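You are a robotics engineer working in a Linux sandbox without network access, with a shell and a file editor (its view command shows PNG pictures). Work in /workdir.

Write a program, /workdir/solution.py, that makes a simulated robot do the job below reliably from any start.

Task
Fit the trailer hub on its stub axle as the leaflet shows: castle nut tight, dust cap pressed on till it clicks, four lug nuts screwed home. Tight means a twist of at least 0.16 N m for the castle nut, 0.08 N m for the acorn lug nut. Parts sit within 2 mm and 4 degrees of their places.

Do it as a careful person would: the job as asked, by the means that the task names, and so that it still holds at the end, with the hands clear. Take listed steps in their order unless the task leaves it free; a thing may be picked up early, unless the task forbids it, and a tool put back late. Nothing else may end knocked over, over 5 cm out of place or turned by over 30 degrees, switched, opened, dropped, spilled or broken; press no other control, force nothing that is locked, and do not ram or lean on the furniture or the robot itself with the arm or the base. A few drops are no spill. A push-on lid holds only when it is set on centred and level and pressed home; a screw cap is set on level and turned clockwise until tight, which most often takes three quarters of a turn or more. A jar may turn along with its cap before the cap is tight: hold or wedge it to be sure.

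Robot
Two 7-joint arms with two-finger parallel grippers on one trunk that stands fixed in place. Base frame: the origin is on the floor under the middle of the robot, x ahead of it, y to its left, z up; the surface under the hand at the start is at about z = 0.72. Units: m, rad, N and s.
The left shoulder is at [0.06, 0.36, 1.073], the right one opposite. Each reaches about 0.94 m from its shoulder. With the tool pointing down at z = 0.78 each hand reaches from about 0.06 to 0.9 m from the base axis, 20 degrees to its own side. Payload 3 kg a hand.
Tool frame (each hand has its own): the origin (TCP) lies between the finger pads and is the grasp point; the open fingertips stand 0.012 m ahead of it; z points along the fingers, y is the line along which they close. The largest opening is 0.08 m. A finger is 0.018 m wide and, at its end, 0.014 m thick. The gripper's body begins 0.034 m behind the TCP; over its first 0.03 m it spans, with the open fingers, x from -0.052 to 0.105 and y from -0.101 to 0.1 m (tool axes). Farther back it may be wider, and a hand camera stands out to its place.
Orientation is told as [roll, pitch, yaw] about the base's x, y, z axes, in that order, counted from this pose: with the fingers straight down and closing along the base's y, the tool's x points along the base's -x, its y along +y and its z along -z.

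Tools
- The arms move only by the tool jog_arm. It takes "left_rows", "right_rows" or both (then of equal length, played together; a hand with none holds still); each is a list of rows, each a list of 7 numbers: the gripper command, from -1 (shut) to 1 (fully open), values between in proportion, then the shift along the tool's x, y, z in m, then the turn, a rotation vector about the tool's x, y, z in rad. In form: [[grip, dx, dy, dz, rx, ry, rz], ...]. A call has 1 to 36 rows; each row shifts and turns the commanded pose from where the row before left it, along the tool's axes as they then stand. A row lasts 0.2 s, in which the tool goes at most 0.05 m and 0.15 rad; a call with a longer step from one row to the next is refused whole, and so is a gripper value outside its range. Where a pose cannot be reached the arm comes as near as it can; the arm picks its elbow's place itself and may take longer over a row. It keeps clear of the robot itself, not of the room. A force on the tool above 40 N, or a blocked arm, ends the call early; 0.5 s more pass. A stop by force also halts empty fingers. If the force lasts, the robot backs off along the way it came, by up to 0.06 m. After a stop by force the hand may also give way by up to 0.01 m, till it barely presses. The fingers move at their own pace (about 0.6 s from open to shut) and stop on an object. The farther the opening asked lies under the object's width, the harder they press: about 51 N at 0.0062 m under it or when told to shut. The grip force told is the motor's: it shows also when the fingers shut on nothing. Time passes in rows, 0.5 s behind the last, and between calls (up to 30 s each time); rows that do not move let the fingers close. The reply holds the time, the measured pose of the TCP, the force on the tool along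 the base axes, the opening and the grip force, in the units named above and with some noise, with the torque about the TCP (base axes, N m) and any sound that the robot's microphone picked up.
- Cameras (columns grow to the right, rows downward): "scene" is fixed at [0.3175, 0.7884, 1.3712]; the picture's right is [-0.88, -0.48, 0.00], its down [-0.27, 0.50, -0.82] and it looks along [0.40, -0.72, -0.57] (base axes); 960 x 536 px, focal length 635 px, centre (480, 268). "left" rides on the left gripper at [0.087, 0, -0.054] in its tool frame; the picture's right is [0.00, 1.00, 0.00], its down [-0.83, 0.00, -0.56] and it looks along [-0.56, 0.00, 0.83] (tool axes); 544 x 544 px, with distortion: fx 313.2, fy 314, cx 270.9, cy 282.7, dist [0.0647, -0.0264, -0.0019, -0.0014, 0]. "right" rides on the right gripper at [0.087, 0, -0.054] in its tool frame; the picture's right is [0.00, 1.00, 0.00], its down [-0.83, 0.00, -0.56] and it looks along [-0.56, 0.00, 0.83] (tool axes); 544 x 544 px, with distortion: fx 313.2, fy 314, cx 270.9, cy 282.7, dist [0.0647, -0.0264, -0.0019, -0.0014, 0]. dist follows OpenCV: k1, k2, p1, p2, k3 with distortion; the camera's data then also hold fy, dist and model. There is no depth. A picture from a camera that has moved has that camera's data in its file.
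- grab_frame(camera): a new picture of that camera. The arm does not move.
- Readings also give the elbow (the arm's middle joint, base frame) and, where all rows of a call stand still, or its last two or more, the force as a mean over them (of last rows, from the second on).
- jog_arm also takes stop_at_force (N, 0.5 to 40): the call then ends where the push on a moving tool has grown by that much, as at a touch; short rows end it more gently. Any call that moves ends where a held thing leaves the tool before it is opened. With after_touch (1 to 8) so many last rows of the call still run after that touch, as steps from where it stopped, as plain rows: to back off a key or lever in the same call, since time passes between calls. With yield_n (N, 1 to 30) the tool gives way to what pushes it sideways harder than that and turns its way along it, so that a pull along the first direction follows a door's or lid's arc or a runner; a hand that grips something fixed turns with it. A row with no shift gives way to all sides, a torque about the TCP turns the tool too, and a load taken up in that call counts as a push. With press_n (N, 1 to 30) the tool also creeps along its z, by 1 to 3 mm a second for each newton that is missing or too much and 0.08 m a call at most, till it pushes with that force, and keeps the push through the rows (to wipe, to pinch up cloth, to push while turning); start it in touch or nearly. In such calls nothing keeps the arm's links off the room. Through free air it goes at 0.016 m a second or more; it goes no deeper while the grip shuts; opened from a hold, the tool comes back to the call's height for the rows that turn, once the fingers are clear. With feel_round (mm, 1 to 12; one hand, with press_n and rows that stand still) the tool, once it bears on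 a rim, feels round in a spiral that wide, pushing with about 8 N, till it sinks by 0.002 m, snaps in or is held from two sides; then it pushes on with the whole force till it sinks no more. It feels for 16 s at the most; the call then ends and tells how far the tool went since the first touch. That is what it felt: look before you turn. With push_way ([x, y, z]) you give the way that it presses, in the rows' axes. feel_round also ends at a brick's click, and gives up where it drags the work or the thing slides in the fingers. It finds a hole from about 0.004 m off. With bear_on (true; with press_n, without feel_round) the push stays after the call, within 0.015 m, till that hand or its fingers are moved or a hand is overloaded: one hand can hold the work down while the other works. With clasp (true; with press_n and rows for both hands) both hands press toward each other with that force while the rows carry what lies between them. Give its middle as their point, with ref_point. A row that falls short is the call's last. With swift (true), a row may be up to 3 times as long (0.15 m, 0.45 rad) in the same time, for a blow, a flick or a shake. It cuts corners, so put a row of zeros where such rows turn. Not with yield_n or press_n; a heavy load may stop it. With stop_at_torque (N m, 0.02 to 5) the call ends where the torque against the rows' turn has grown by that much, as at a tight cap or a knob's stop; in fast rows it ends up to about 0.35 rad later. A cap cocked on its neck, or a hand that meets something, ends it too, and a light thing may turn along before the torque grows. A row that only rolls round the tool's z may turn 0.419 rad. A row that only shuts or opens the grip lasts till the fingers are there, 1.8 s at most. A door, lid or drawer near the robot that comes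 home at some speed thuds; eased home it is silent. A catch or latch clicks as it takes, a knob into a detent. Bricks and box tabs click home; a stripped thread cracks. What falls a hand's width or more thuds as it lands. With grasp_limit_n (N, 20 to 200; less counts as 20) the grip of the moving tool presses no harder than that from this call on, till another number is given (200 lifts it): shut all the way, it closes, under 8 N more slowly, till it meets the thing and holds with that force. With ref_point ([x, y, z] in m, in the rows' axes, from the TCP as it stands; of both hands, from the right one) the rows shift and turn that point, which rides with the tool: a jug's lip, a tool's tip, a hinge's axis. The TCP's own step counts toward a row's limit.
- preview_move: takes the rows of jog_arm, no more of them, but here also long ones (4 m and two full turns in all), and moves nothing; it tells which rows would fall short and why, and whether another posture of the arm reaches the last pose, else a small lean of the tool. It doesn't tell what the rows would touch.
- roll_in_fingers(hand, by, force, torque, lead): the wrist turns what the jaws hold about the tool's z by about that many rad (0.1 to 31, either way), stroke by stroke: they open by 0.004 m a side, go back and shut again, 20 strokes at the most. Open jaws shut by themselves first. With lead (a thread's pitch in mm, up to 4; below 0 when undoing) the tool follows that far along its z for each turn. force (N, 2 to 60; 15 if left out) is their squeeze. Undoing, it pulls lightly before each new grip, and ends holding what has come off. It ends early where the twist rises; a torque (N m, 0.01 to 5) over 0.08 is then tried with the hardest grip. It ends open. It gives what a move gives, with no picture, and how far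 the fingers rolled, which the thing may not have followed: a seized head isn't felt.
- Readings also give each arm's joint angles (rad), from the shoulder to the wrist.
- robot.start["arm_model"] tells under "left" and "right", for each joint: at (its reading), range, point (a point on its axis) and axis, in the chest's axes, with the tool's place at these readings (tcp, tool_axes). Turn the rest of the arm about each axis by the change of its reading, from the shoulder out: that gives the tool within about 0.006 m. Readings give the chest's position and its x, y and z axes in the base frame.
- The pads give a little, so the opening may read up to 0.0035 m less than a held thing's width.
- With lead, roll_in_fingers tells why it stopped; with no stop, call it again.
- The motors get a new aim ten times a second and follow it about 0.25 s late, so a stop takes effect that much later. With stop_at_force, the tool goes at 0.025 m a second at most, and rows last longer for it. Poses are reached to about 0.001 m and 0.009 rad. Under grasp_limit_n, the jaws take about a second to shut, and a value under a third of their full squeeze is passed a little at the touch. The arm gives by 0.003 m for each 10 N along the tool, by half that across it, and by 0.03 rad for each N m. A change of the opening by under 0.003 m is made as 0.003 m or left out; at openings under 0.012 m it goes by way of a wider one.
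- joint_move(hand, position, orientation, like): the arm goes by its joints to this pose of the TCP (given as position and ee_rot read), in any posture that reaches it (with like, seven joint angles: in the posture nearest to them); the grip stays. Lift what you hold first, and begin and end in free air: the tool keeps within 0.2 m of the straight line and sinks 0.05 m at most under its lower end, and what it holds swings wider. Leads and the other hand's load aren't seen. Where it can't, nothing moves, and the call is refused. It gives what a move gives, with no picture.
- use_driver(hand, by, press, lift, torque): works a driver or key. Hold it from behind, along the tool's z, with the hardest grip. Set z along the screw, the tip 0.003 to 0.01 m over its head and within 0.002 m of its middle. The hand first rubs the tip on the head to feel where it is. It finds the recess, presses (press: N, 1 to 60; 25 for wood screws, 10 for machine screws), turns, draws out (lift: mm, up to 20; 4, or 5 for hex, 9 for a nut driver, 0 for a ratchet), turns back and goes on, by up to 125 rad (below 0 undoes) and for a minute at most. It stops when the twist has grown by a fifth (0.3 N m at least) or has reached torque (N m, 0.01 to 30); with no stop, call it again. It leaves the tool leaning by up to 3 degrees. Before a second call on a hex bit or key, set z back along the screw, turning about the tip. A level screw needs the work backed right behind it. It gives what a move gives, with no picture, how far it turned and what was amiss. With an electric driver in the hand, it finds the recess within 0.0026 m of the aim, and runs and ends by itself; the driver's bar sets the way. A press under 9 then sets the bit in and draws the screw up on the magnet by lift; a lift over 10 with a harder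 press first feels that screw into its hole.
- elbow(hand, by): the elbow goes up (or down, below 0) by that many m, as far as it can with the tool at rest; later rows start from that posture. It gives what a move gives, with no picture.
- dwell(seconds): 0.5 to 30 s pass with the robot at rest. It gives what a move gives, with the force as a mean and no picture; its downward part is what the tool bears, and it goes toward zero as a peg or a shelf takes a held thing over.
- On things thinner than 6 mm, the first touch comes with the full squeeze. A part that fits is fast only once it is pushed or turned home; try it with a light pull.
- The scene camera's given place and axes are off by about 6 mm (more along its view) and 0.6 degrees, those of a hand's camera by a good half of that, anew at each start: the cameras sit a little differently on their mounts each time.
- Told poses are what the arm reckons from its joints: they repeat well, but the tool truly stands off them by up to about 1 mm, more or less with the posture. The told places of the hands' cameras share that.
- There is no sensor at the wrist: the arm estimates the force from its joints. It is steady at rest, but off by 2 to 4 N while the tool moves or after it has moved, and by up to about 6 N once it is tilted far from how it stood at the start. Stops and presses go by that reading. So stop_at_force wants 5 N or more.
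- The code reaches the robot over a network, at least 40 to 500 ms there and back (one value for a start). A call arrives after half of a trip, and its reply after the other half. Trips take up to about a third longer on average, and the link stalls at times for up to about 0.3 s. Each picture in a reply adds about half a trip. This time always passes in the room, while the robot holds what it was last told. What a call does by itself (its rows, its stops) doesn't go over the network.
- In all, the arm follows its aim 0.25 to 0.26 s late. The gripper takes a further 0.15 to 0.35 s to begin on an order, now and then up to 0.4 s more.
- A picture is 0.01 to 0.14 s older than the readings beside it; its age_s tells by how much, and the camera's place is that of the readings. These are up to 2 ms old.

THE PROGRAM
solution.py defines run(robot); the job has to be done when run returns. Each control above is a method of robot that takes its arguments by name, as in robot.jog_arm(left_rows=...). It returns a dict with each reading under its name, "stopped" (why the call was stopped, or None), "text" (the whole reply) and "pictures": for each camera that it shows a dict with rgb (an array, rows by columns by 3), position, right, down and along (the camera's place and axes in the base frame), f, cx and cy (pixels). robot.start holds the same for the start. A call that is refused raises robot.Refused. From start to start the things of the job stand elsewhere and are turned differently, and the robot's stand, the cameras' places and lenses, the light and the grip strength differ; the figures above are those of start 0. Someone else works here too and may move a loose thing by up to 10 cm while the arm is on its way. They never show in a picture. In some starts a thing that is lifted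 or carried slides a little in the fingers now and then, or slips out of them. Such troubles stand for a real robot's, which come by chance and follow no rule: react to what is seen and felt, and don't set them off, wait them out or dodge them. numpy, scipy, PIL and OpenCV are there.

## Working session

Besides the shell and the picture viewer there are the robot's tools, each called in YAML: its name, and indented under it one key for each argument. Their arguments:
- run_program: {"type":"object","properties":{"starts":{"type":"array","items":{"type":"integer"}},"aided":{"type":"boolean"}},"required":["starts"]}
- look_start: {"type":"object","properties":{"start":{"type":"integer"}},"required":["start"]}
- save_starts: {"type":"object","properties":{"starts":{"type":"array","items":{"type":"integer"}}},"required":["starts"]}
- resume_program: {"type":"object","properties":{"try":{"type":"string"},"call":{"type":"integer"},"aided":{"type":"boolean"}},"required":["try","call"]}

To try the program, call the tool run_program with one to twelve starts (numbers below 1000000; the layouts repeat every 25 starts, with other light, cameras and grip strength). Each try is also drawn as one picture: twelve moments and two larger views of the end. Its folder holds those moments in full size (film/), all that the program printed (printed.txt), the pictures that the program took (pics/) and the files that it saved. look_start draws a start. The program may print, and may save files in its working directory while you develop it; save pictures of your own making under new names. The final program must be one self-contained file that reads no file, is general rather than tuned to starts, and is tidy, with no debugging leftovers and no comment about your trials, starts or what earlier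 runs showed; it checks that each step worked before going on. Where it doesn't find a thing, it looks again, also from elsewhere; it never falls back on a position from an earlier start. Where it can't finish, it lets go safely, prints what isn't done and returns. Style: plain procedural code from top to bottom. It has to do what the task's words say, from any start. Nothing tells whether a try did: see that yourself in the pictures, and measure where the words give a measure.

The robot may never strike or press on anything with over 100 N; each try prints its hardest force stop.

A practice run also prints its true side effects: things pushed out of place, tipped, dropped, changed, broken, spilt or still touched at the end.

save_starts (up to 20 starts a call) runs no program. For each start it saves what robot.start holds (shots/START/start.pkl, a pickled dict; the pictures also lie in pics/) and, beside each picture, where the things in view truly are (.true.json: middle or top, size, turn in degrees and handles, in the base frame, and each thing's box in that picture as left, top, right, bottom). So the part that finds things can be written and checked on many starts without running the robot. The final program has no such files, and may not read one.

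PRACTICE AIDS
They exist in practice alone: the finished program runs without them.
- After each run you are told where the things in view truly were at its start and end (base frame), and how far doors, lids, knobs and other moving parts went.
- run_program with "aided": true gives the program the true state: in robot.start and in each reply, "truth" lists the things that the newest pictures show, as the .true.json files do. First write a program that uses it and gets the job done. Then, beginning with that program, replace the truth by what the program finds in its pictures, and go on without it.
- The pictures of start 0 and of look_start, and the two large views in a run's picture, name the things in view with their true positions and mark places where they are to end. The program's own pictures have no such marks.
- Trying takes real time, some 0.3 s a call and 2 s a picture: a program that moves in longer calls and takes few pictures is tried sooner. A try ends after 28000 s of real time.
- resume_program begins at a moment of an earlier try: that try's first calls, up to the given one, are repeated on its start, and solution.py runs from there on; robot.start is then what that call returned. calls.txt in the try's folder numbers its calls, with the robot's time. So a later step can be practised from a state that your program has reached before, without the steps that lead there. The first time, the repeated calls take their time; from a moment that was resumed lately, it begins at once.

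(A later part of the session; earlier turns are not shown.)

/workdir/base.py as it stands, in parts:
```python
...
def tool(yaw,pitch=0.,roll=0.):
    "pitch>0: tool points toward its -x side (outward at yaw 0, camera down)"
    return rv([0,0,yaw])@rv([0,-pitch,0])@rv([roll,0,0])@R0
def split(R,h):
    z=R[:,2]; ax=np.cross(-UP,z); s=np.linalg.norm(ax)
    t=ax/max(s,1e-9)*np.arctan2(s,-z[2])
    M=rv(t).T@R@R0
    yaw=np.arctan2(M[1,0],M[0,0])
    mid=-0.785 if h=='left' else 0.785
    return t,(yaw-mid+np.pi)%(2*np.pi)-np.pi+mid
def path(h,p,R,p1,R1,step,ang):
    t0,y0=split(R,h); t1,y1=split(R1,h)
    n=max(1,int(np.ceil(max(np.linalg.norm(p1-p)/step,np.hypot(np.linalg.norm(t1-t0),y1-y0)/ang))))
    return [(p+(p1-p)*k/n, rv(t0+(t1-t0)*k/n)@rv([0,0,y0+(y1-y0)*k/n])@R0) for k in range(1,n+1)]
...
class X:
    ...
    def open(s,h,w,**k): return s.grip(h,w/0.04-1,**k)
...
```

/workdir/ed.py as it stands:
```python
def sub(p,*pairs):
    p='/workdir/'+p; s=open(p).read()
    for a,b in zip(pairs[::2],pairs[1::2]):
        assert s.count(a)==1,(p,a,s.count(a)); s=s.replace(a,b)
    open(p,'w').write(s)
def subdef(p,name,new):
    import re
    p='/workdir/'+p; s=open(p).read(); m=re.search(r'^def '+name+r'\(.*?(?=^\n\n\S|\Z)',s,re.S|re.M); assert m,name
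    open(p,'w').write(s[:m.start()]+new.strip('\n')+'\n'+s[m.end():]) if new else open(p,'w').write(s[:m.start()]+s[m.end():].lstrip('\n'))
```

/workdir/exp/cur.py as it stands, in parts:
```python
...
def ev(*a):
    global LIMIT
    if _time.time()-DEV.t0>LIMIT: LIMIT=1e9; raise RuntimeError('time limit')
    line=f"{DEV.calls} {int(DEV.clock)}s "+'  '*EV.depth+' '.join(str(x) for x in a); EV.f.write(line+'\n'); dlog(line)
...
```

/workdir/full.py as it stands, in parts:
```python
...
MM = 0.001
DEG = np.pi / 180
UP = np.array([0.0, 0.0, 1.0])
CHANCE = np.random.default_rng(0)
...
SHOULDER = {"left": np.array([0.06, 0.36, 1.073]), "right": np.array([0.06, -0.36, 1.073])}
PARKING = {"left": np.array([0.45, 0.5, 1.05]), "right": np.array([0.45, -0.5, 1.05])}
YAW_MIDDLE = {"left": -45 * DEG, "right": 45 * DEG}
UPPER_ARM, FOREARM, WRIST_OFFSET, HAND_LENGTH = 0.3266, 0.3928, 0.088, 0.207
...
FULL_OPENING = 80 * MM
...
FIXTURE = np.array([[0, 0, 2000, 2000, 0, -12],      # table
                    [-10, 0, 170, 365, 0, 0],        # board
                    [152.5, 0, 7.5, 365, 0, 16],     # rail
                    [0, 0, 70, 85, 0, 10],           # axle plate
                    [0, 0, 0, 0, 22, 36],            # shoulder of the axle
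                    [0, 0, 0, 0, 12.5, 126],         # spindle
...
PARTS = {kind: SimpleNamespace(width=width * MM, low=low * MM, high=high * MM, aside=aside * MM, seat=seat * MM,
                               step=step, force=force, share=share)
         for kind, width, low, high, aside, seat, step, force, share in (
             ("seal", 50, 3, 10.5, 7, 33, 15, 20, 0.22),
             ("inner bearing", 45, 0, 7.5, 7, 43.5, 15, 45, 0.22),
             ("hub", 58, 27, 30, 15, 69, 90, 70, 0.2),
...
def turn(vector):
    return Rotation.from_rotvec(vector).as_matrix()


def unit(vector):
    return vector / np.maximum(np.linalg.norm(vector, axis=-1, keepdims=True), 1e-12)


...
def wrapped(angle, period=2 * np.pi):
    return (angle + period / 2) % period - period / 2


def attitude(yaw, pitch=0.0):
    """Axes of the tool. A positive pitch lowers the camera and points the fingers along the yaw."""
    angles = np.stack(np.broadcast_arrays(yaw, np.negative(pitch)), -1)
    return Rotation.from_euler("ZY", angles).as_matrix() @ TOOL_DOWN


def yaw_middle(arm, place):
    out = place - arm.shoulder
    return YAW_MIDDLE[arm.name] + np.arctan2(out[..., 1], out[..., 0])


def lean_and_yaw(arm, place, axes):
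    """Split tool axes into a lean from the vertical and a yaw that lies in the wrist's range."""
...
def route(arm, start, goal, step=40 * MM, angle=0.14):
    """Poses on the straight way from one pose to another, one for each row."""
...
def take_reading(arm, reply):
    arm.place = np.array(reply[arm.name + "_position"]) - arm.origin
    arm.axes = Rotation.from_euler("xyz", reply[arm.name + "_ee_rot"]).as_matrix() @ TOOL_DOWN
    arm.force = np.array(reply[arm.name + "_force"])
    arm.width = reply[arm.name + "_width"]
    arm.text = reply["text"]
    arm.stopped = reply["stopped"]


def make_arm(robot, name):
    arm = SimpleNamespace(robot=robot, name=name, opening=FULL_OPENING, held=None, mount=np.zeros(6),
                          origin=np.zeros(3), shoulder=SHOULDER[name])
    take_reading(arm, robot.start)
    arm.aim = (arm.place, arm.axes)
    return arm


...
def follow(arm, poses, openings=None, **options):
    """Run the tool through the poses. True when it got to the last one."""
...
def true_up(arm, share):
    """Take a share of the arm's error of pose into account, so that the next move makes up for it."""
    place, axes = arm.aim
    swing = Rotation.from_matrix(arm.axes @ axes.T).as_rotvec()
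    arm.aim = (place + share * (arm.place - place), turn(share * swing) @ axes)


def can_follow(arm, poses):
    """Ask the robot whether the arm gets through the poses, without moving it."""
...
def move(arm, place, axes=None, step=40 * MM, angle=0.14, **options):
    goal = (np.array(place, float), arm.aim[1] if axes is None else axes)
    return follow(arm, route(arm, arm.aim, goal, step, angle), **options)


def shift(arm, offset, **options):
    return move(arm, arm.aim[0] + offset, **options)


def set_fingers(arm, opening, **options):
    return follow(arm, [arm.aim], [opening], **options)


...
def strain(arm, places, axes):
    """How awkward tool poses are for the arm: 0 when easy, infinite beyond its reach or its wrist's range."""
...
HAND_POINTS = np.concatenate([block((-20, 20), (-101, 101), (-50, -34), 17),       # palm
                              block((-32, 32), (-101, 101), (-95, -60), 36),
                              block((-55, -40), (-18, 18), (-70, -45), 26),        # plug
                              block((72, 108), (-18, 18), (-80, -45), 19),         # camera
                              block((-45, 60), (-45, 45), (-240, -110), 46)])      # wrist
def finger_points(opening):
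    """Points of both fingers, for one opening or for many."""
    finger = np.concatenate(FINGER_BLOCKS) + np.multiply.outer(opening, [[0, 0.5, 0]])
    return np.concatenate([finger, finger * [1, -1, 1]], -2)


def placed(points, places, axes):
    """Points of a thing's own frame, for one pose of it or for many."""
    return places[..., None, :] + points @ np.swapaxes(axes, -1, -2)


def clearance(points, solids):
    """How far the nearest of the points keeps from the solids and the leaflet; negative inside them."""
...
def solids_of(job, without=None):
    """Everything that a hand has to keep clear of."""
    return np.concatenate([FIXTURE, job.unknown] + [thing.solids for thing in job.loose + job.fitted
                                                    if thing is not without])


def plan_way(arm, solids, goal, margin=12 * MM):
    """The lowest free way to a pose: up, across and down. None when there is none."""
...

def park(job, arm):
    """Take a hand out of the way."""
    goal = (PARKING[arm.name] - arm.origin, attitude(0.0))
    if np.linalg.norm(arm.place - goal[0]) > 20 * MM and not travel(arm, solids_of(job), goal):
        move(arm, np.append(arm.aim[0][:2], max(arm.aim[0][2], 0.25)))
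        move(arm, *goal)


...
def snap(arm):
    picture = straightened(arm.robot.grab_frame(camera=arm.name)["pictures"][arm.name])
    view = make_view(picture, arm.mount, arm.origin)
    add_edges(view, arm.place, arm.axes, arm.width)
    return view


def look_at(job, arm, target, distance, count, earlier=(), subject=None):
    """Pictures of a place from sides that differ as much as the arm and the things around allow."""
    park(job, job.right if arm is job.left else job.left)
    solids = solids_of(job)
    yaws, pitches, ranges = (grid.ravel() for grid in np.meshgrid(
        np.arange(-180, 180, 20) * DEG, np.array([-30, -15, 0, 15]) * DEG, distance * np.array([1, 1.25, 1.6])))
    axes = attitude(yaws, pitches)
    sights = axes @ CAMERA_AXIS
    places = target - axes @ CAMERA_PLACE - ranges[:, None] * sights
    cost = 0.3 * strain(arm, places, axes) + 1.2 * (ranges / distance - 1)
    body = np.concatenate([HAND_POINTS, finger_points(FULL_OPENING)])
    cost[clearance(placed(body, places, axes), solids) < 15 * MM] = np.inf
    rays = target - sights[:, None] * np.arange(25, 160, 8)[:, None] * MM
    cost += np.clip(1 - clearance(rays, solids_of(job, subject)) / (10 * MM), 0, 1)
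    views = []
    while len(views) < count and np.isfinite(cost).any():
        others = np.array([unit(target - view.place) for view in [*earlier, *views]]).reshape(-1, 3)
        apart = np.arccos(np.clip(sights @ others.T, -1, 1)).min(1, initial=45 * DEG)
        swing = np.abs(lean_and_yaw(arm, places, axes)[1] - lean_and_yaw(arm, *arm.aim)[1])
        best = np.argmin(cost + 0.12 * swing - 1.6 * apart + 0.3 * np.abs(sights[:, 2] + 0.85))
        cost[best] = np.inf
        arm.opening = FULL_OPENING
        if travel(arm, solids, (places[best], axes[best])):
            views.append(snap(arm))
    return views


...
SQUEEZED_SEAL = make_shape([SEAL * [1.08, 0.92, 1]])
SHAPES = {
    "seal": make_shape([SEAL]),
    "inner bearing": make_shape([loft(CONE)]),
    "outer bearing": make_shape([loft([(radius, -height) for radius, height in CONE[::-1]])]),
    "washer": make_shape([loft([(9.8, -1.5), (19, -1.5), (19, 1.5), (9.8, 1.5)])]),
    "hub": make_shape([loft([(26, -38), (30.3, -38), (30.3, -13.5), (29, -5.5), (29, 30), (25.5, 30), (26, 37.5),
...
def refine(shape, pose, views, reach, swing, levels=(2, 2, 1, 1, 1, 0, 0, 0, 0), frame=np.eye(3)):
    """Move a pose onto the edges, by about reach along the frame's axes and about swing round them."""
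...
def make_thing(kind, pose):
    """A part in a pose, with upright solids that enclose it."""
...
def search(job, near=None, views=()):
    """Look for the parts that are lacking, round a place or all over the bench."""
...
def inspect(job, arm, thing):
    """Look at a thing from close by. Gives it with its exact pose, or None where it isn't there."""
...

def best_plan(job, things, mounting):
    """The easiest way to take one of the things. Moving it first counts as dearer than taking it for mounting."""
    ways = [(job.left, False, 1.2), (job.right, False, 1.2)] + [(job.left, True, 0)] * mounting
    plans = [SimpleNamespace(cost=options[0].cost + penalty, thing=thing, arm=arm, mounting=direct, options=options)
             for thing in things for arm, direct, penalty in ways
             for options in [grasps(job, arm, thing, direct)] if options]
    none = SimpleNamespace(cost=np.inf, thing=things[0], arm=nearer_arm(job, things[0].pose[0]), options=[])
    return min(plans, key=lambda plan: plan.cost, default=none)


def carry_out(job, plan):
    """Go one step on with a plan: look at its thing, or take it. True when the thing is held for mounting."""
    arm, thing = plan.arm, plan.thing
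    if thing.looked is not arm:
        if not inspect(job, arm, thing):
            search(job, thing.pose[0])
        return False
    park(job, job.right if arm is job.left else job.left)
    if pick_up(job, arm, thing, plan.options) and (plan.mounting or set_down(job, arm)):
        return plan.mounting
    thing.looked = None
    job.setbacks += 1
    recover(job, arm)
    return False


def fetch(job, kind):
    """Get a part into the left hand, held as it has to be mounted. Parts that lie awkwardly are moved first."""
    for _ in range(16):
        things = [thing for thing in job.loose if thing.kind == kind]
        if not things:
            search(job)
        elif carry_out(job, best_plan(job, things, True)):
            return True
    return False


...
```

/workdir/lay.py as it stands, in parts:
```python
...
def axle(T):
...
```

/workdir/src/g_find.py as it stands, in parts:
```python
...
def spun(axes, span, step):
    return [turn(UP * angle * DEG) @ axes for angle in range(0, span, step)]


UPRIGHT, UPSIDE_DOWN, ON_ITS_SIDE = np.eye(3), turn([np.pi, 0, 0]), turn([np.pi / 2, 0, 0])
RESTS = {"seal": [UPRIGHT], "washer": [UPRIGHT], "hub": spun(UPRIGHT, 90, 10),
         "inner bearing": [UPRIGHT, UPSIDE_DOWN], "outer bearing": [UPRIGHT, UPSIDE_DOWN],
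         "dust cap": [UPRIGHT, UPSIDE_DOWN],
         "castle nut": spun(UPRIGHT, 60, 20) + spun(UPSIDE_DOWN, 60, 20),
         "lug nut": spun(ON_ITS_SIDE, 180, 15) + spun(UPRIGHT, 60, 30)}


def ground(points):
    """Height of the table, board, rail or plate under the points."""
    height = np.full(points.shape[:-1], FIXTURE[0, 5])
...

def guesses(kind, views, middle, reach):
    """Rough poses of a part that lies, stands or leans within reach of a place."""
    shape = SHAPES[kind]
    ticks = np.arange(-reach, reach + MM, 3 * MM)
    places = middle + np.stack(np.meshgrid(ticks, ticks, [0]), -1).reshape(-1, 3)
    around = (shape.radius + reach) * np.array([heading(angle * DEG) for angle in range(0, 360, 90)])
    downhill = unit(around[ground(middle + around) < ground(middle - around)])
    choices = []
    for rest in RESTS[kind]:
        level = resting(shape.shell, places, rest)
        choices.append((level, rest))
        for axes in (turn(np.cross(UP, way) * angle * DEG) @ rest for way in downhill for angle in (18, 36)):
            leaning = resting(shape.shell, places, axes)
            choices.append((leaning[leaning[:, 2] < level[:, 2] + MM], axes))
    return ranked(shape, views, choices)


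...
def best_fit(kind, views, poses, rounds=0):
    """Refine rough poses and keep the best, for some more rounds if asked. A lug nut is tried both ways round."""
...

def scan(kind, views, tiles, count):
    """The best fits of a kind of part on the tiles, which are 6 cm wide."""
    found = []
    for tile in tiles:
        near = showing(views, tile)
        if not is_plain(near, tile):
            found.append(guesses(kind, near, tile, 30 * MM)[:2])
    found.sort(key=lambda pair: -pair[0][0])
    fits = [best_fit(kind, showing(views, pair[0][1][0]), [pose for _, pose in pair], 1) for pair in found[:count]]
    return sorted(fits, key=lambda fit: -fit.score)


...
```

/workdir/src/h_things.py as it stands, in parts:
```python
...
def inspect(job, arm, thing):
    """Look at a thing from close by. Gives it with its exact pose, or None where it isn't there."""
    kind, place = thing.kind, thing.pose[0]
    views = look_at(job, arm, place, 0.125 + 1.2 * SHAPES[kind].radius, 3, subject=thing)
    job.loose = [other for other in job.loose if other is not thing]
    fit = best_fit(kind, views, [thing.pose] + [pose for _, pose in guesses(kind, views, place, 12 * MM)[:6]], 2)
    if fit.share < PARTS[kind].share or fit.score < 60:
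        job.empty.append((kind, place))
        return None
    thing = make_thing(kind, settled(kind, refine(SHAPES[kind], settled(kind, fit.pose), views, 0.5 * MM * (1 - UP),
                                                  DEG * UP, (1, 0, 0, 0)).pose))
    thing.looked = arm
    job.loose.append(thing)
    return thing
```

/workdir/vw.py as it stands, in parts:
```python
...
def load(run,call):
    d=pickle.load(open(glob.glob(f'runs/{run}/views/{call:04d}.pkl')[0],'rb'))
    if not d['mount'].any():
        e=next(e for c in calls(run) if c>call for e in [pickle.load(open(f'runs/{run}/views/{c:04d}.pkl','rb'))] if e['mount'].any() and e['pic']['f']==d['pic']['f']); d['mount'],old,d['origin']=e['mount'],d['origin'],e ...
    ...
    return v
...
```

```bash
cd /workdir; python - <<'EOF'
from ed import *
sub('src/a_head.py','PARKING = {"left": np.array([0.45, 0.5, 1.05]), "right": np.array([0.45, -0.5, 1.05])}\n',
'PARKING = {"left": np.array([0.68, 0.59, 0.98]), "right": np.array([0.68, -0.59, 0.98])}\nPLAIN_POSTURE = [0, 0.45, 0, 1.8, 0, 1.0, 0]\n',
'("seal", 50, 3, 10.5, 7, 33, 15, 20, 0.22)','("seal", 50, 3, 10.5, 7, 33, 15, 200, 0.22)')
sub('src/b_motion.py','''    arm.stopped = reply["stopped"]
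''','''    arm.stopped = reply["stopped"]
    arm.heard += arm.text.partition("heard:")[2].partition("\\n")[0]
''','''held=None, mount=np.zeros(6),
                          origin''','''held=None, heard="", mount=np.zeros(6),
                          origin''')
subdef('src/c_plan.py','travel','''
def is_parked(arm):
    return np.linalg.norm(arm.place + arm.origin - PARKING[arm.name]) < 10 * MM


def park(job, arm):
    """Take a hand out of the way and bring its arm into the plain posture."""
    if is_parked(arm):
        return
    goal = (PARKING[arm.name] - arm.origin, attitude(0.0))
    way = plan_way(arm, solids_of(job), goal)
    if not (way and follow(arm, way)):
        move(arm, np.append(arm.aim[0][:2], 0.3))
    try:
        take_reading(arm, arm.robot.joint_move(hand=arm.name, position=PARKING[arm.name].tolist(),
                                               orientation=[0, 0, 0], like=PLAIN_POSTURE))
        arm.aim = goal if is_parked(arm) else (arm.place, arm.axes)
    except arm.robot.Refused:
        move(arm, *goal)
''')
s=open('src/c_plan.py').read(); i=s.rindex('def park(job, arm):'); s=s[:i]+'''def free_way(job, arm, goal, beyond=(), margin=12 * MM):
    """A way to a pose that is free, and that the arm can follow, on through the poses beyond. Or None.

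    Where the arm's posture forbids it, the arm starts afresh from its parking place.
    """
    for _ in range(2):
        way = plan_way(arm, solids_of(job), goal, margin)
        if way is None or can_follow(arm, [*way, *beyond]):
            return way
        if is_parked(arm):
            break
        park(job, arm)
    return None


def travel(job, arm, goal, beyond=(), margin=12 * MM):
    way = free_way(job, arm, goal, beyond, margin)
    if not (way and follow(arm, way)):
        return False
    true_up(arm, 0.3)
    return True


def other_arm(job, arm):
    return job.right if arm is job.left else job.left
'''
open('src/c_plan.py','w').write(s)
sub('src/d_camera.py','''    park(job, job.right if arm is job.left else job.left)
    solids = solids_of(job)
''','''    park(job, other_arm(job, arm))
''','cost[clearance(placed(body, places, axes), solids) < 15 * MM]','cost[clearance(placed(body, places, axes), solids_of(job)) < 15 * MM]',
'travel(arm, solids, (places[best], axes[best]))','travel(job, arm, (places[best], axes[best]))')

# recognition of tumbled parts
sub('src/g_find.py','''         "lug nut": spun(ON_ITS_SIDE, 180, 15) + spun(UPRIGHT, 60, 30)}
''','''         "lug nut": spun(ON_ITS_SIDE, 180, 15) + spun(UPRIGHT, 60, 30)}
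# How a part may lie besides, once it has fallen.
TUMBLED = {"hub": spun(UPSIDE_DOWN, 90, 10) + spun(turn([57 * DEG, 0, 0]), 360, 15) + spun(turn([123 * DEG, 0, 0]), 360, 15),
           "castle nut": spun(ON_ITS_SIDE, 360, 20), "dust cap": spun(ON_ITS_SIDE, 360, 15)}
''','def guesses(kind, views, middle, reach):','def guesses(job, kind, views, middle, reach):','    for rest in RESTS[kind]:','    for rest in RESTS[kind] + (TUMBLED.get(kind, []) if job.setbacks else []):',
'def scan(kind, views, tiles, count):','def scan(job, kind, views, tiles, count):','guesses(kind, near, tile','guesses(job, kind, near, tile')
sub('src/h_things.py','scan(kind, views, tiles,','scan(job, kind, views, tiles,',
'''    fit = best_fit(kind, views, [thing.pose] + [pose for _, pose in guesses(kind, views, place, 12 * MM)[:6]], 2)''',
'''    fit = best_fit(kind, views, [thing.pose] + [pose for _, pose in guesses(job, kind, views, place, 12 * MM)[:6]], 2)''')
EOF
python - <<'EOF'
import sys; sys.path.insert(0,'/workdir')
import os; os.system('cd /workdir; cat src/*.py > full.py')
from full import *
for kind in ('hub','dust cap','castle nut','inner bearing'):
    h=SHAPES[kind].hull; com={'hub':-0.008,'dust cap':0.003}.get(kind,0)
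    t=np.arange(0,181,1.)
    z=np.array([-(((h-[0,0,com])@turn([a*DEG,0,0]).T)[:,2]).min() for a in t])
    print(kind,[(t[i],round(z[i]*1000,1)) for i in range(1,180) if z[i]<z[i-1] and z[i]<=z[i+1]],'max',[(t[i],round(z[i]*1000,1)) for i in range(1,180) if z[i]>z[i-1] and z[i]>=z[i+1]])
EOF
cat t16.py | head -50
```

```text
hub [(np.float64(48.0), np.float64(42.6)), (np.float64(90.0), np.float64(51.8)), (np.float64(121.0), np.float64(46.0))] max [(np.float64(45.0), np.float64(42.6)), (np.float64(84.0), np.float64(52.1)), (np.float64(93.0), np.float64(51.9)), (np.float64(150.0), np.float64(52.4))]
dust cap [(np.float64(92.0), np.float64(28.3))] max [(np.float64(55.0), np.float64(35.5)), (np.float64(107.0), np.float64(29.3))]
castle nut [(np.float64(90.0), np.float64(15.0))] max [(np.float64(63.0), np.float64(16.8)), (np.float64(118.0), np.float64(16.1))]
inner bearing [(np.float64(104.0), np.float64(20.6))] max [(np.float64(74.0), np.float64(23.4)), (np.float64(107.0), np.float64(20.6))]
from ds import *
import lay,time,sys
def fake_arm(name,o):
    a=SimpleNamespace(name=name,shoulder=SHOULDER[name]-o,origin=o,held=None,opening=0.08,width=0.08); a.place=PARKING[name]-o; a.axes=attitude(0.); a.aim=(a.place,a.axes); return a
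def pose_of(t,c):
    k=kind(t); y=t['yaw']*DEG; R=turn([0,0,y]); sh=SHAPES[k]
    if k=='lug nut': R=R@ON_ITS_SIDE; tilt=abs(t['tilt']-90)
    else: tilt=t['tilt'] if t['tilt']<90 else 0
    if tilt>3:
        opts=[turn(np.cross(UP,heading(a*DEG))*tilt*DEG)@R for a in range(0,360,45)]
        R=min(opts,key=lambda R:resting(sh,c,R)[2])
    return c,R
def make(s):
    T=lay.things(s); o=np.array([*lay.axle(T),0.732])
    job=SimpleNamespace(left=fake_arm('left',o),right=fake_arm('right',o),loose=[],fitted=[],unknown=ANY_PART[:0],setbacks=0,chance=np.random.default_rng(0))
    for k in PEGS: job.loose.append(make_thing(k,on_peg(k)))
    for t in T:
        if any(k in t['name'] for k in('board','stub','leaflet','bearing','seal','washer')): continue
        job.loose.append(make_thing(kind(t),settled(kind(t),pose_of(t,np.array(t['centre'])-o))))
    return job
if __name__=='__main__':
  for s in range(25)[int(sys.argv[1])::2]:
    job=make(s); out=[]; t0=time.time(); early={id(th):min([g.cost for a in (job.left,job.right) for g in grasps(job,a,th,False,1)]+[99]) for th in job.loose}; keep=list(job.loose)
    for k in PARTS:
        for th in [t for t in job.loose if t.kind==k]:
            G=[grasps(job,a,th,m) for a,m in((job.left,True),(job.left,False),(job.right,False))]
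            C=[g[0].cost+p if g else 99 for g,p in zip(G,(0,1.2,1.2))]; i=np.argmin(C)
            out.append(k[:1]+':'+('MLR'[i]+'%.1f'%(C[i]-1.2*(i>0)) if C[i]<99 else 'NONE')+('(%.0f,%.0f,%.0f|%.1f)'%(*th.pose[0][:2]*1000,np.degrees(np.arctan2(*th.pose[1][1::-1,2])),early[id(th)]) if C[i]>2.7 else ''))
            job.loose=[t for t in job.loose if t is not th]
        if k!='lug nut': job.fitted.append(make_thing(k,(PARTS[k].seat*UP,UPRIGHT)))
    print(s,*out,'%.0fs'%(time.time()-t0),flush=True)
```

```bash
cd /workdir; python - <<'EOF'
from ed import *
sub('src/g_find.py','spun(turn([57 * DEG, 0, 0]), 360, 15) + spun(turn([123 * DEG, 0, 0]), 360, 15),','[\n    axes for tilt in (48, 121) for axes in spun(turn([tilt * DEG, 0, 0]), 360, 15)],')
sub('src/g_find.py','''TUMBLED = {"hub": spun(UPSIDE_DOWN, 90, 10) + [
    axes for tilt in (48, 121) for axes in spun(turn([tilt * DEG, 0, 0]), 360, 15)],
           "castle nut": spun(ON_ITS_SIDE, 360, 20), "dust cap": spun(ON_ITS_SIDE, 360, 15)}''',
'''TUMBLED = {"castle nut": spun(ON_ITS_SIDE, 360, 20), "dust cap": spun(ON_ITS_SIDE, 360, 15),
           "hub": (spun(turn([48 * DEG, 0, 0]), 360, 15) + spun(turn([121 * DEG, 0, 0]), 360, 15)
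                   + spun(UPSIDE_DOWN, 90, 10))}''')
s=open('src/i_grasp.py').read()
new='''

# ---------------------------------------------------------------- choosing a grasp

def is_upside_down(thing):
    return thing.pose[1][2, 2] < -0.7


def taking_frame(thing):
    """Axes of a thing of which z points to the side that the hand comes from; x runs along a lying lug nut."""
    along = thing.pose[1][:, 2]
    if thing.kind == "lug nut" and abs(along[2]) < 0.7:
        across = unit(np.cross(UP, along))
        return np.array([along, across, np.cross(along, across)]).T
    return thing.pose[1] @ UPSIDE_DOWN if is_upside_down(thing) else thing.pose[1]


def upright_pitch(along):
    """The tool's pitch at which a part stands upright, from the part's axis in the tool's frame."""
    return np.arctan2(-along[..., 0], -along[..., 2])


def fit_for_mounting(kind, along):
    middle = 38 * DEG if kind == "lug nut" else 0
    return (np.abs(upright_pitch(along) - middle) < 14 * DEG) & (np.abs(along[..., 1]) < np.sin(8 * DEG))


def way_out(axes):
    """The steepest direction in which open fingers leave what lies between them."""
    return unit(UP - axes[..., 2:, 1] * axes[..., 1])


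def grasp_choices(job, arm, thing, mounting):
    """Tool poses at a thing with what they cost, cheapest first; the room that they need isn't checked yet."""
    kind, part, frame = thing.kind, PARTS[thing.kind], taking_frame(thing)
    low = part.low if mounting or kind == "hub" else min(part.low, 4 * MM)
    pitches = [-52, -45, -37, -30, -20, -10, 0, 15, 25] + ([38, 50, 62] if frame[2, 2] < 0.7 else [])
    yaws, pitches, heights, aside, spare = (grid.ravel() for grid in np.meshgrid(
        np.arange(0, 360, 15) * DEG, np.array(pitches) * DEG, np.arange(low, part.high + 0.1 * MM, 1.5 * MM),
        np.array([0] if mounting else [0, -3, 3, -6, 6]) * MM, np.array([16, 9, 5]) * MM))
    askew = wrapped(yaws, part.step * DEG)
    axes = frame @ attitude(yaws, pitches)
    out = way_out(axes) if frame[2, 2] > 0.7 else frame[:, 2]
    offsets = heights[:, None] * out + aside[:, None] * np.cross(out, axes[..., 1])
    places, along = thing.pose[0] + offsets, thing.pose[1][:, 2] @ axes
    usable = (np.abs(askew) < 31 * DEG) & (axes[:, 2, 2] < -0.4)
    usable &= np.abs(np.sum(offsets * axes[..., 0], 1)) < part.aside + (20 * MM if kind == "hub" else 0) * (1 - frame[2, 2])
    if mounting:
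        usable &= (np.abs(askew) < DEG) & fit_for_mounting(kind, along)
    cost = np.full(len(places), np.inf)
    cost[usable] = strain(arm, places[usable], axes[usable])
    if mounting and kind != "lug nut":
        pitch = upright_pitch(along[usable])
        cost[usable] += np.abs(pitch) + 0.5 * strain(arm, np.tile(0.15 * UP, (len(pitch), 1)), attitude(0.0, pitch))
    cost += (50 * (heights - low) + 70 * np.abs(aside) + 35 * (16 * MM - spare) + 4 * askew ** 2
             + 0.4 * (1 + axes[:, 2, 2]) + np.abs(axes[:, 2, 1]) + np.maximum(0, pitches - 25 * DEG)
             + 0.05 * np.abs(lean_and_yaw(arm, places, axes)[1] - yaw_middle(arm, places))
             + CHANCE.uniform(0, 0.02 + 0.15 * min(job.setbacks, 4), len(cost)))
    order = np.argsort(cost)[:np.isfinite(cost).sum()]
    squared = frame @ attitude((yaws if kind == "seal" else yaws - askew)[order], pitches[order])
    return cost[order], places[order], axes[order], spare[order], np.swapaxes(squared, 1, 2) @ thing.pose[1]


def grasps(job, arm, thing, mounting, count=6):
    """The best ways to take a thing, either as it has to be mounted or just to carry it."""
    cost, places, axes, spare, gripped = grasp_choices(job, arm, thing, mounting)
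    solids = solids_of(job, thing)
    gaps = np.array([clearance(thing.pose[0][None] * [1, 1, 0], [solid]) for solid in solids])
    close, hull = solids[gaps < 80 * MM], placed(SHAPES[thing.kind].hull, *thing.pose)
    found = []
    for some in np.array_split(np.arange(len(cost)), len(cost) // 150 + 1):
        if not len(some) or len(found) >= count and cost[some[0]] > found[count - 1].cost:
            break
        local = (hull - places[some, None]) @ axes[some]
        opening = np.minimum(2 * np.abs(local[..., 1]).max(1) + spare[some], 76 * MM)
        fingers = placed(finger_points(opening), places[some], axes[some])
        shut = clearance(placed(finger_points(PARTS[thing.kind].width), places[some], axes[some]), FIXTURE[:4])
        room = np.minimum(*(clearance(fingers + rise * way_out(axes[some, None]), close) for rise in (3 * MM, 15 * MM)))
        free = ((np.minimum(shut, clearance(fingers, close)) > 0.3 * MM) & (room > 1.2 * MM)
                & (local[..., 2].min(1) > -31 * MM))
        for best, width, gap in zip(some[free], opening[free], room[free]):
            hand = clearance(placed(HAND_POINTS, places[best], axes[best]), solids[gaps < 0.25])
            if hand > 3 * MM:
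                tight = max(0, 1 - gap / (4 * MM)) + 0.5 * max(0, 1 - hand / (10 * MM))
                found.append(SimpleNamespace(cost=cost[best] + tight, pose=(places[best], axes[best]), opening=width,
                                             gripped=gripped[best]))
        found.sort(key=lambda grasp: grasp.cost)
    return found[:count]


# ---------------------------------------------------------------- picking up and setting down

HOVER = 40 * MM


def in_hand(arm, pose):
    """A pose in the tool's frame, midway between the fingers."""
    return (pose[0] - arm.place) @ arm.axes * [1, 0, 1], arm.axes.T @ pose[1]


def held_pose(arm):
    return arm.place + arm.axes @ arm.held.pose[0], arm.axes @ arm.held.pose[1]


def holding_at(held, place, yaw, pitch):
    """Tool poses that bring the middle of the held part to a place."""
    axes = attitude(yaw, pitch)
    return place - axes @ held.pose[0], axes


def see_held(arm):
    """Check in a picture that the part is in the hand, and note how it has slid or swung in the fingers.

    One picture tells distance badly, so a part that seems to have moved little is taken to have slid straight down.
    """
    held, view, (place, axes) = arm.held, snap(arm), held_pose(arm)
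    starts = [(place + arm.axes @ [x * MM, 0, z * MM], turn(arm.axes[:, 1] * swing * DEG) @ axes)
              for x, z, swing in ((0, 0, 0), (0, 1, 0), (0, 5, 0), (5, 0, 0), (-5, 0, 0), (0, 0, 20), (0, 0, -20))]
    shape = SQUEEZED_SEAL if held.kind == "seal" else SHAPES[held.kind]
    fits = [refine(shape, pose, [view], np.array([2, 0.3, 2]) * MM, np.array([1.5, 6, 2]) * DEG, frame=arm.axes)
            for pose in starts]
    best = max(fits, key=lambda fit: fit.score)
    if best.share < 0.8 * PARTS[held.kind].share:
        return False
    good = [fit.pose for fit in fits if fit.score > 0.88 * best.score]
    moved = np.median([pose[0] for pose in good], 0) - place
    swing = np.arcsin(np.median([np.cross(axes[:, 2], pose[1][:, 2]) @ arm.axes[:, 1] for pose in good]))
    depth, rise = np.linalg.lstsq(np.array([unit(place - view.place), UP]).T, moved, rcond=None)[0]
    if abs(depth) < 5 * MM:
        moved = rise * UP
    if np.linalg.norm(moved) > 1.5 * MM or abs(swing) > 4 * DEG:
        held.pose = in_hand(arm, (place + moved, turn(arm.axes[:, 1] * swing * (abs(swing) > 4 * DEG)) @ axes))
    return True


def still_holds(arm):
    """Whether the part is still in the hand. The soft seal can't be felt, so it has to be seen."""
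    if arm.held.kind == "seal":
        return see_held(arm)
    return 0.75 * PARTS[arm.held.kind].width < arm.width < PARTS[arm.held.kind].width + 10 * MM


def carry_through(arm, poses):
    """Follow the poses with a part in the hand. False when it is lost or the arm is held up."""
    for _ in range(3):
        if follow(arm, poses):
            return arm.held.kind == "seal" or still_holds(arm)
        if "left the tool" not in (arm.stopped or "") or not still_holds(arm):
            return False
        nearest = np.argmin([np.linalg.norm(place - arm.place) + 0.1 * np.linalg.norm(axes - arm.axes)
                             for place, axes in poses])
        poses = route(arm, arm.aim, poses[nearest]) + poses[nearest + 1:]
    return False


def let_go(arm, rise=HOVER):
    """Open the fingers a little and draw them away from the part."""
    width = max(arm.width, PARTS[arm.held.kind].width) if arm.held else arm.width
    arm.held = None
    set_fingers(arm, min(width + 9 * MM, FULL_OPENING))
    shift(arm, rise * way_out(arm.aim[1]), step=15 * MM)


def pick_up(job, arm, thing, options):
    """Take a thing by the first grasp that the arm can reach. True when it hangs in the hand."""
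    kind, part = thing.kind, PARTS[thing.kind]
    for grasp in options:
        (place, axes), arm.opening = grasp.pose, grasp.opening
        hover = (place + HOVER * way_out(axes), axes)
        if travel(job, arm, hover, route(arm, hover, grasp.pose, 10 * MM)):
            break
    else:
        return False
    fit = refine(SHAPES[kind], thing.pose, [snap(arm)], 0.7 * MM, 2 * DEG, (1, 1, 1, 0, 0, 0))
    if fit.share < 0.6 * part.share or np.linalg.norm(fit.pose[0] - thing.pose[0]) > 3 * MM:
        return False
    move(arm, place - (1.5 * MM * UP if kind == "washer" else 0), step=10 * MM, stop_at_force=7)
    if np.linalg.norm(arm.place - place) > 3 * MM:
        move(arm, hover[0], step=15 * MM)
        return False
    set_fingers(arm, 46 * MM if kind == "seal" else 0, grasp_limit_n=part.force)
    arm.held = SimpleNamespace(kind=kind, pose=(in_hand(arm, thing.pose)[0], grasp.gripped),
                               up=taking_frame(thing)[:, 2] @ thing.pose[1])
    if kind != "seal" and not still_holds(arm):
        let_go(arm)
        return False
    job.loose = [other for other in job.loose if other is not thing]
    return carry_through(arm, route(arm, arm.aim, hover, (21 if kind == "seal" else 8) * MM))


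def turn_over(job, giver):
    """Pass a part that hangs upside down to the other hand, which takes it by its top. Gives the arm that has it."""
    taker, held, part = other_arm(job, giver), giver.held, PARTS[giver.held.kind]
    side = np.sign(taker.shoulder[1] - giver.shoulder[1])
    meeting = np.array([-0.14, -giver.origin[1], 0.24])
    axes = turn([side * np.pi / 2, 0, 0]) @ attitude(0.0, upright_pitch(-held.pose[1][:, 2]))
    way = free_way(job, giver, (meeting - axes @ held.pose[0], axes))
    if not (way and carry_through(giver, way) and see_held(giver)):
        return giver
    place, top = held_pose(giver)[0], held_pose(giver)[1][:, 2]
    axes = turn([-side * np.pi / 2, 0, 0]) @ attitude(-side * np.pi / 2)
    grip = (place + max(part.low, 6 * MM) * top, axes)
    ready = (grip[0] - 0.15 * axes[:, 2], axes)
    taker.opening = min(part.width + 20 * MM, FULL_OPENING)
    if not travel(job, taker, ready, route(taker, ready, grip)):
        return giver
    move(taker, grip[0] - 35 * MM * axes[:, 2])
    if move(taker, grip[0], step=10 * MM, stop_at_force=9):
        set_fingers(taker, 0, grasp_limit_n=part.force)
        taker.held = SimpleNamespace(kind=held.kind, pose=in_hand(taker, held_pose(giver)), up=UP)
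    leaving, staying = (giver, taker) if taker.held and still_holds(taker) else (taker, giver)
    leaving.held = None
    set_fingers(leaving, taker.opening or min(part.width + 20 * MM, FULL_OPENING))
    shift(leaving, -0.1 * leaving.aim[1][:, 2], step=20 * MM)
    park(job, leaving)
    return staying


def with_stack(job):
    """The bench as it will be once the hub and its cap stand on the axle."""
    stack = [make_thing(kind, (PARTS[kind].seat * UP, UPRIGHT)) for kind in ("hub", "dust cap")]
    return SimpleNamespace(**{**vars(job), "fitted": job.fitted + stack})


def resting_pitch(arm):
    """The tool's pitch that brings the held part as near to level on the board as the hand allows."""
    held = arm.held
    for pitch in np.linspace(1, 0, 15) * upright_pitch(held.pose[1] @ held.up):
        height = -(placed(SHAPES[held.kind].hull, *held.pose) @ attitude(0.0, pitch)[2]).min()
        if height + (HAND_POINTS @ attitude(0.0, pitch)[2]).min() > 4 * MM:
            break
    return pitch, max(height - MM, MM - (finger_points(arm.width) @ attitude(0.0, pitch)[2]).min())


def set_down(job, arm):
    """Put the held part on a free spot of the board where the left hand can take it as it has to be mounted."""
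    held, shape, solids = arm.held, SHAPES[arm.held.kind], solids_of(job)
    pitch, height = resting_pitch(arm)
    x, y, yaws = (grid.ravel() for grid in np.meshgrid(np.arange(-155, 130, 20) * MM, np.arange(-330, 340, 20) * MM,
                                                       np.arange(0, 360, 20) * DEG))
    spots = np.stack([x, y, np.full(len(x), height + attitude(0.0, pitch)[2] @ held.pose[0])], -1)
    places, axes = holding_at(held, spots, yaws, pitch)
    room = clearance(spots[:, None] * [1, 1, 0], solids[2:]) - shape.radius
    cost = (strain(arm, places, axes) + 2 * np.linalg.norm(places - arm.place, axis=1)
            + 2 * np.maximum(0, 1 - room / (35 * MM))
            + 0.1 * np.abs(lean_and_yaw(arm, places, axes)[1] - lean_and_yaw(arm, *arm.aim)[1]))
    if held.kind == "lug nut":
        domes = axes @ held.pose[1][:, 2]
        again = attitude(np.arctan2(domes[:, 1], domes[:, 0]), -45 * DEG)
    else:
        again = attitude(yaw_middle(job.left, spots))
    cost += 2 * strain(job.left, spots, again)
    cost[(room < 10 * MM) | (x - 0.8 * shape.radius < -180 * MM) | (np.abs(y) + shape.radius > 360 * MM)] = np.inf
    for best in np.argsort(cost)[:min(np.isfinite(cost).sum(), 150)]:
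        goal, thing = (places[best], axes[best]), make_thing(held.kind, (spots[best], axes[best] @ held.pose[1]))
        if clearance(placed(HAND_POINTS, *goal), solids) < 2.5 * MM:
            continue
        if not grasps(with_stack(job), job.left, thing, taking_frame(thing)[2, 2] > 0.97 and not is_upside_down(thing), 1):
            continue
        hover = (goal[0] + 25 * MM * UP, goal[1])
        way = free_way(job, arm, hover, route(arm, hover, goal, 10 * MM))
        if way:
            if not carry_through(arm, way):
                return False
            move(arm, goal[0], step=2.5 * MM, stop_at_force=6)
            job.loose.append(thing)
            let_go(arm)
            return True
    return False


def recover(job, arm):
    """After a step that went wrong: put down what is still held, or look for it where it fell."""
    job.setbacks += 1
    if arm.held and still_holds(arm) and set_down(job, arm):
        return
    if arm.held and still_holds(arm):
        move(arm, arm.aim[0] * [1, 1, 0], step=2.5 * MM, stop_at_force=6)
    if arm.held:
        place = arm.place
        let_go(arm)
        job.empty = []
        search(job, place)


'''
i=s.index('def best_plan'); s=new+s[i:]
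open('src/i_grasp.py','w').write(s)
subdef('src/i_grasp.py','carry_out','''
def carry_out(job, plan):
    """Go one step on with a plan: look at its thing, or take it. True when the thing is held for mounting."""
    arm, thing = plan.arm, plan.thing
    if thing.looked is not arm:
        if not inspect(job, arm, thing):
            search(job, thing.pose[0])
        return False
    park(job, other_arm(job, arm))
    if pick_up(job, arm, thing, plan.options):
        if is_upside_down(thing):
            arm = turn_over(job, arm)
        if plan.mounting or set_down(job, arm):
            return plan.mounting
    thing.looked = None
    recover(job, arm)
    return False
''')
sub('src/i_grasp.py','''    for _ in range(16):
        things = [thing for thing in job.loose if thing.kind == kind]
        if not things:
            search(job)
''','''    searches = 0
    for _ in range(24):
        things = [thing for thing in job.loose if thing.kind == kind]
        if not things and searches == 4:
            break
        if not things:
            search(job)
            searches += 1
            job.setbacks += 1
''')
sub('src/i_grasp.py','''    taker.opening = min(part.width + 20 * MM, FULL_OPENING)
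''','''    taker.opening = opening = min(part.width + 20 * MM, FULL_OPENING)
''','set_fingers(leaving, taker.opening or min(part.width + 20 * MM, FULL_OPENING))','set_fingers(leaving, opening)')
EOF
cat src/*.py > full.py; cat > t25.py <<'EOF'
from vw import *
import re
for f in sorted(glob.glob(f'runs/{sys.argv[1]}_*/ev.txt')):
    run=f.split('/')[1]
    for l in open(f):
        m=re.match(r'(\d+) .*see_held (.*) True was .*TRUE in hand \((.*?)\) t(\d+)',l)
        if not m or m[2] not in sys.argv[2:]: continue
        v=load(run,int(m[1])); t=np.array([float(x) for x in m[3].split(',')])
        arm=SimpleNamespace(held=v.held,place=v.tool[0],axes=v.tool[1]); full.snap=lambda a:v
        b=v.held.pose; r=full.see_held(arm); p=arm.held.pose
        if p is not b or abs(b[0]*1000-t).max()>1.6 or int(m[4])>2: print(run[9:],m[1],m[2],r,'was',(b[0]*1000-t)[[0,2]],'%.0f'%np.degrees(upright_pitch(b[1][:,2])),'->',(p[0]*1000-t)[[0,2]] if p is not b else 'kept','%.0f'%np.degrees(upright_pitch(p[1][:,2])),'true tilt',m[4])
EOF
export OMP_NUM_THREADS=1 OPENBLAS_NUM_THREADS=1; (python t25.py 018 'castle nut' 'lug nut' 'dust cap' washer > /tmp/a.txt &  python t25.py 018 seal hub 'inner bearing' 'outer bearing' > /tmp/b.txt; wait); cat /tmp/a.txt /tmp/b.txt
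```

```text
1 550 dust cap True was [0.04 1.  ] -0 -> [ 0.04 -1.53] -0 true tilt 0
1 552 dust cap True was [-1.52 -2.01] -0 -> kept -0 true tilt 1
11 511 lug nut True was [-1.91 -0.19] 45 -> kept 45 true tilt 3
13 376 castle nut True was [ 0.32 -3.7 ] 0 -> [0.31 0.22] 6 true tilt 6
13 460 dust cap True was [0.11 0.4 ] -0 -> [ 0.11 -1.66] -0 true tilt 1
13 462 dust cap True was [ 0.26 -2.36] -0 -> kept -0 true tilt 1
13 659 lug nut True was [ 0.2  -0.06] 45 -> [-0.97 -1.24] 45 true tilt 1
22 450 castle nut True was [ 2.27 -0.94] -0 -> kept -0 true tilt 0
3 439 lug nut True was [-1.5   0.62] 42 -> kept 42 true tilt 3
3 610 lug nut True was [0.1  0.49] 45 -> [-1.18 -0.8 ] 45 true tilt 0
5 372 castle nut True was [-0.13 -0.7 ] -0 -> [-0.13  1.  ] -0 true tilt 0
5 504 lug nut True was [1.25 1.5 ] 45 -> [0.17 0.41] 45 true tilt 0
5 643 lug nut True was [-1.86  2.25] 45 -> kept 45 true tilt 0
5 645 lug nut True was [-3.13  0.92] 40 -> kept 40 true tilt 5
1 149 seal True was [-0.57 -2.3 ] 0 -> [-0.57 -0.13] 0 true tilt 1
1 152 seal True was [-0.87  0.66] 2 -> kept 2 true tilt 3
1 268 outer bearing True was [ 0.8 -0.3] 0 -> kept 0 true tilt 180
11 103 seal True was [-0.56 -3.  ] 0 -> [-0.54  0.4 ] 0 true tilt 2
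11 106 seal True was [0.27 0.69] 3 -> kept 3 true tilt 3
11 232 outer bearing True was [1.22 0.  ] -0 -> kept -0 true tilt 180
13 134 seal True was [ 0.69 -3.2 ] -0 -> [ 0.69 -0.53] -0 true tilt 0
13 137 seal True was [ 0.66 -5.22] 3 -> [ 0.85 -1.05] 3 true tilt 3
13 139 seal True was [ 0.87 -0.89] 3 -> kept 3 true tilt 3
13 265 outer bearing True was [ 0.34 -3.8 ] 0 -> [0.33 0.28] 0 true tilt 179
13 267 outer bearing True was [-0.58  1.31] -0 -> kept -0 true tilt 179
22 231 seal True was [ 0.39 -2.9 ] -0 -> [0.4  0.93] -0 true tilt 3
22 234 seal True was [1.5  0.45] 2 -> kept 2 true tilt 4
22 298 hub True was [-0.46 -0.2 ] -0 -> kept -0 true tilt 0
22 360 outer bearing True was [-0.7  0.7] -0 -> kept -0 true tilt 180
3 116 seal True was [-0.18 -3.3 ] 0 -> [-0.17 -0.41] 0 true tilt 0
3 119 seal True was [-0.66 -3.58] 2 -> [-0.5   0.21] 2 true tilt 2
3 217 outer bearing True was [-0.29  0.3 ] 0 -> kept 0 true tilt 180
5 171 seal True was [-0.92 -4.1 ] 0 -> [-0.9   0.43] 0 true tilt 2
5 174 seal True was [-0.13  0.02] 3 -> kept 3 true tilt 3
5 269 outer bearing True was [ 0.  -0.3] -0 -> kept -0 true tilt 179
7 103 seal True was [-0.1 -2. ] -0 -> [-0.1  -0.22] 0 true tilt 0
7 106 seal True was [-0.1  -2.16] 2 -> [-0.02 -0.31] 2 true tilt 2
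7 204 outer bearing True was [0.59 0.4 ] 0 -> kept 0 true tilt 180
9 103 seal True was [-0.53 -2.8 ] -0 -> [-0.52  0.29] 0 true tilt 0
9 106 seal True was [ 2.84 -5.48] 3 -> [ 3.   -2.72] 3 true tilt 3
9 108 seal True was [ 1.03 -0.35] 3 -> kept 3 true tilt 3
9 172 hub True was [ 1.12 -3.7 ] -0 -> [ 1.11 -0.28] -0 true tilt 0
9 206 outer bearing True was [ 0.82 -0.8 ] -0 -> kept -0 true tilt 180
```

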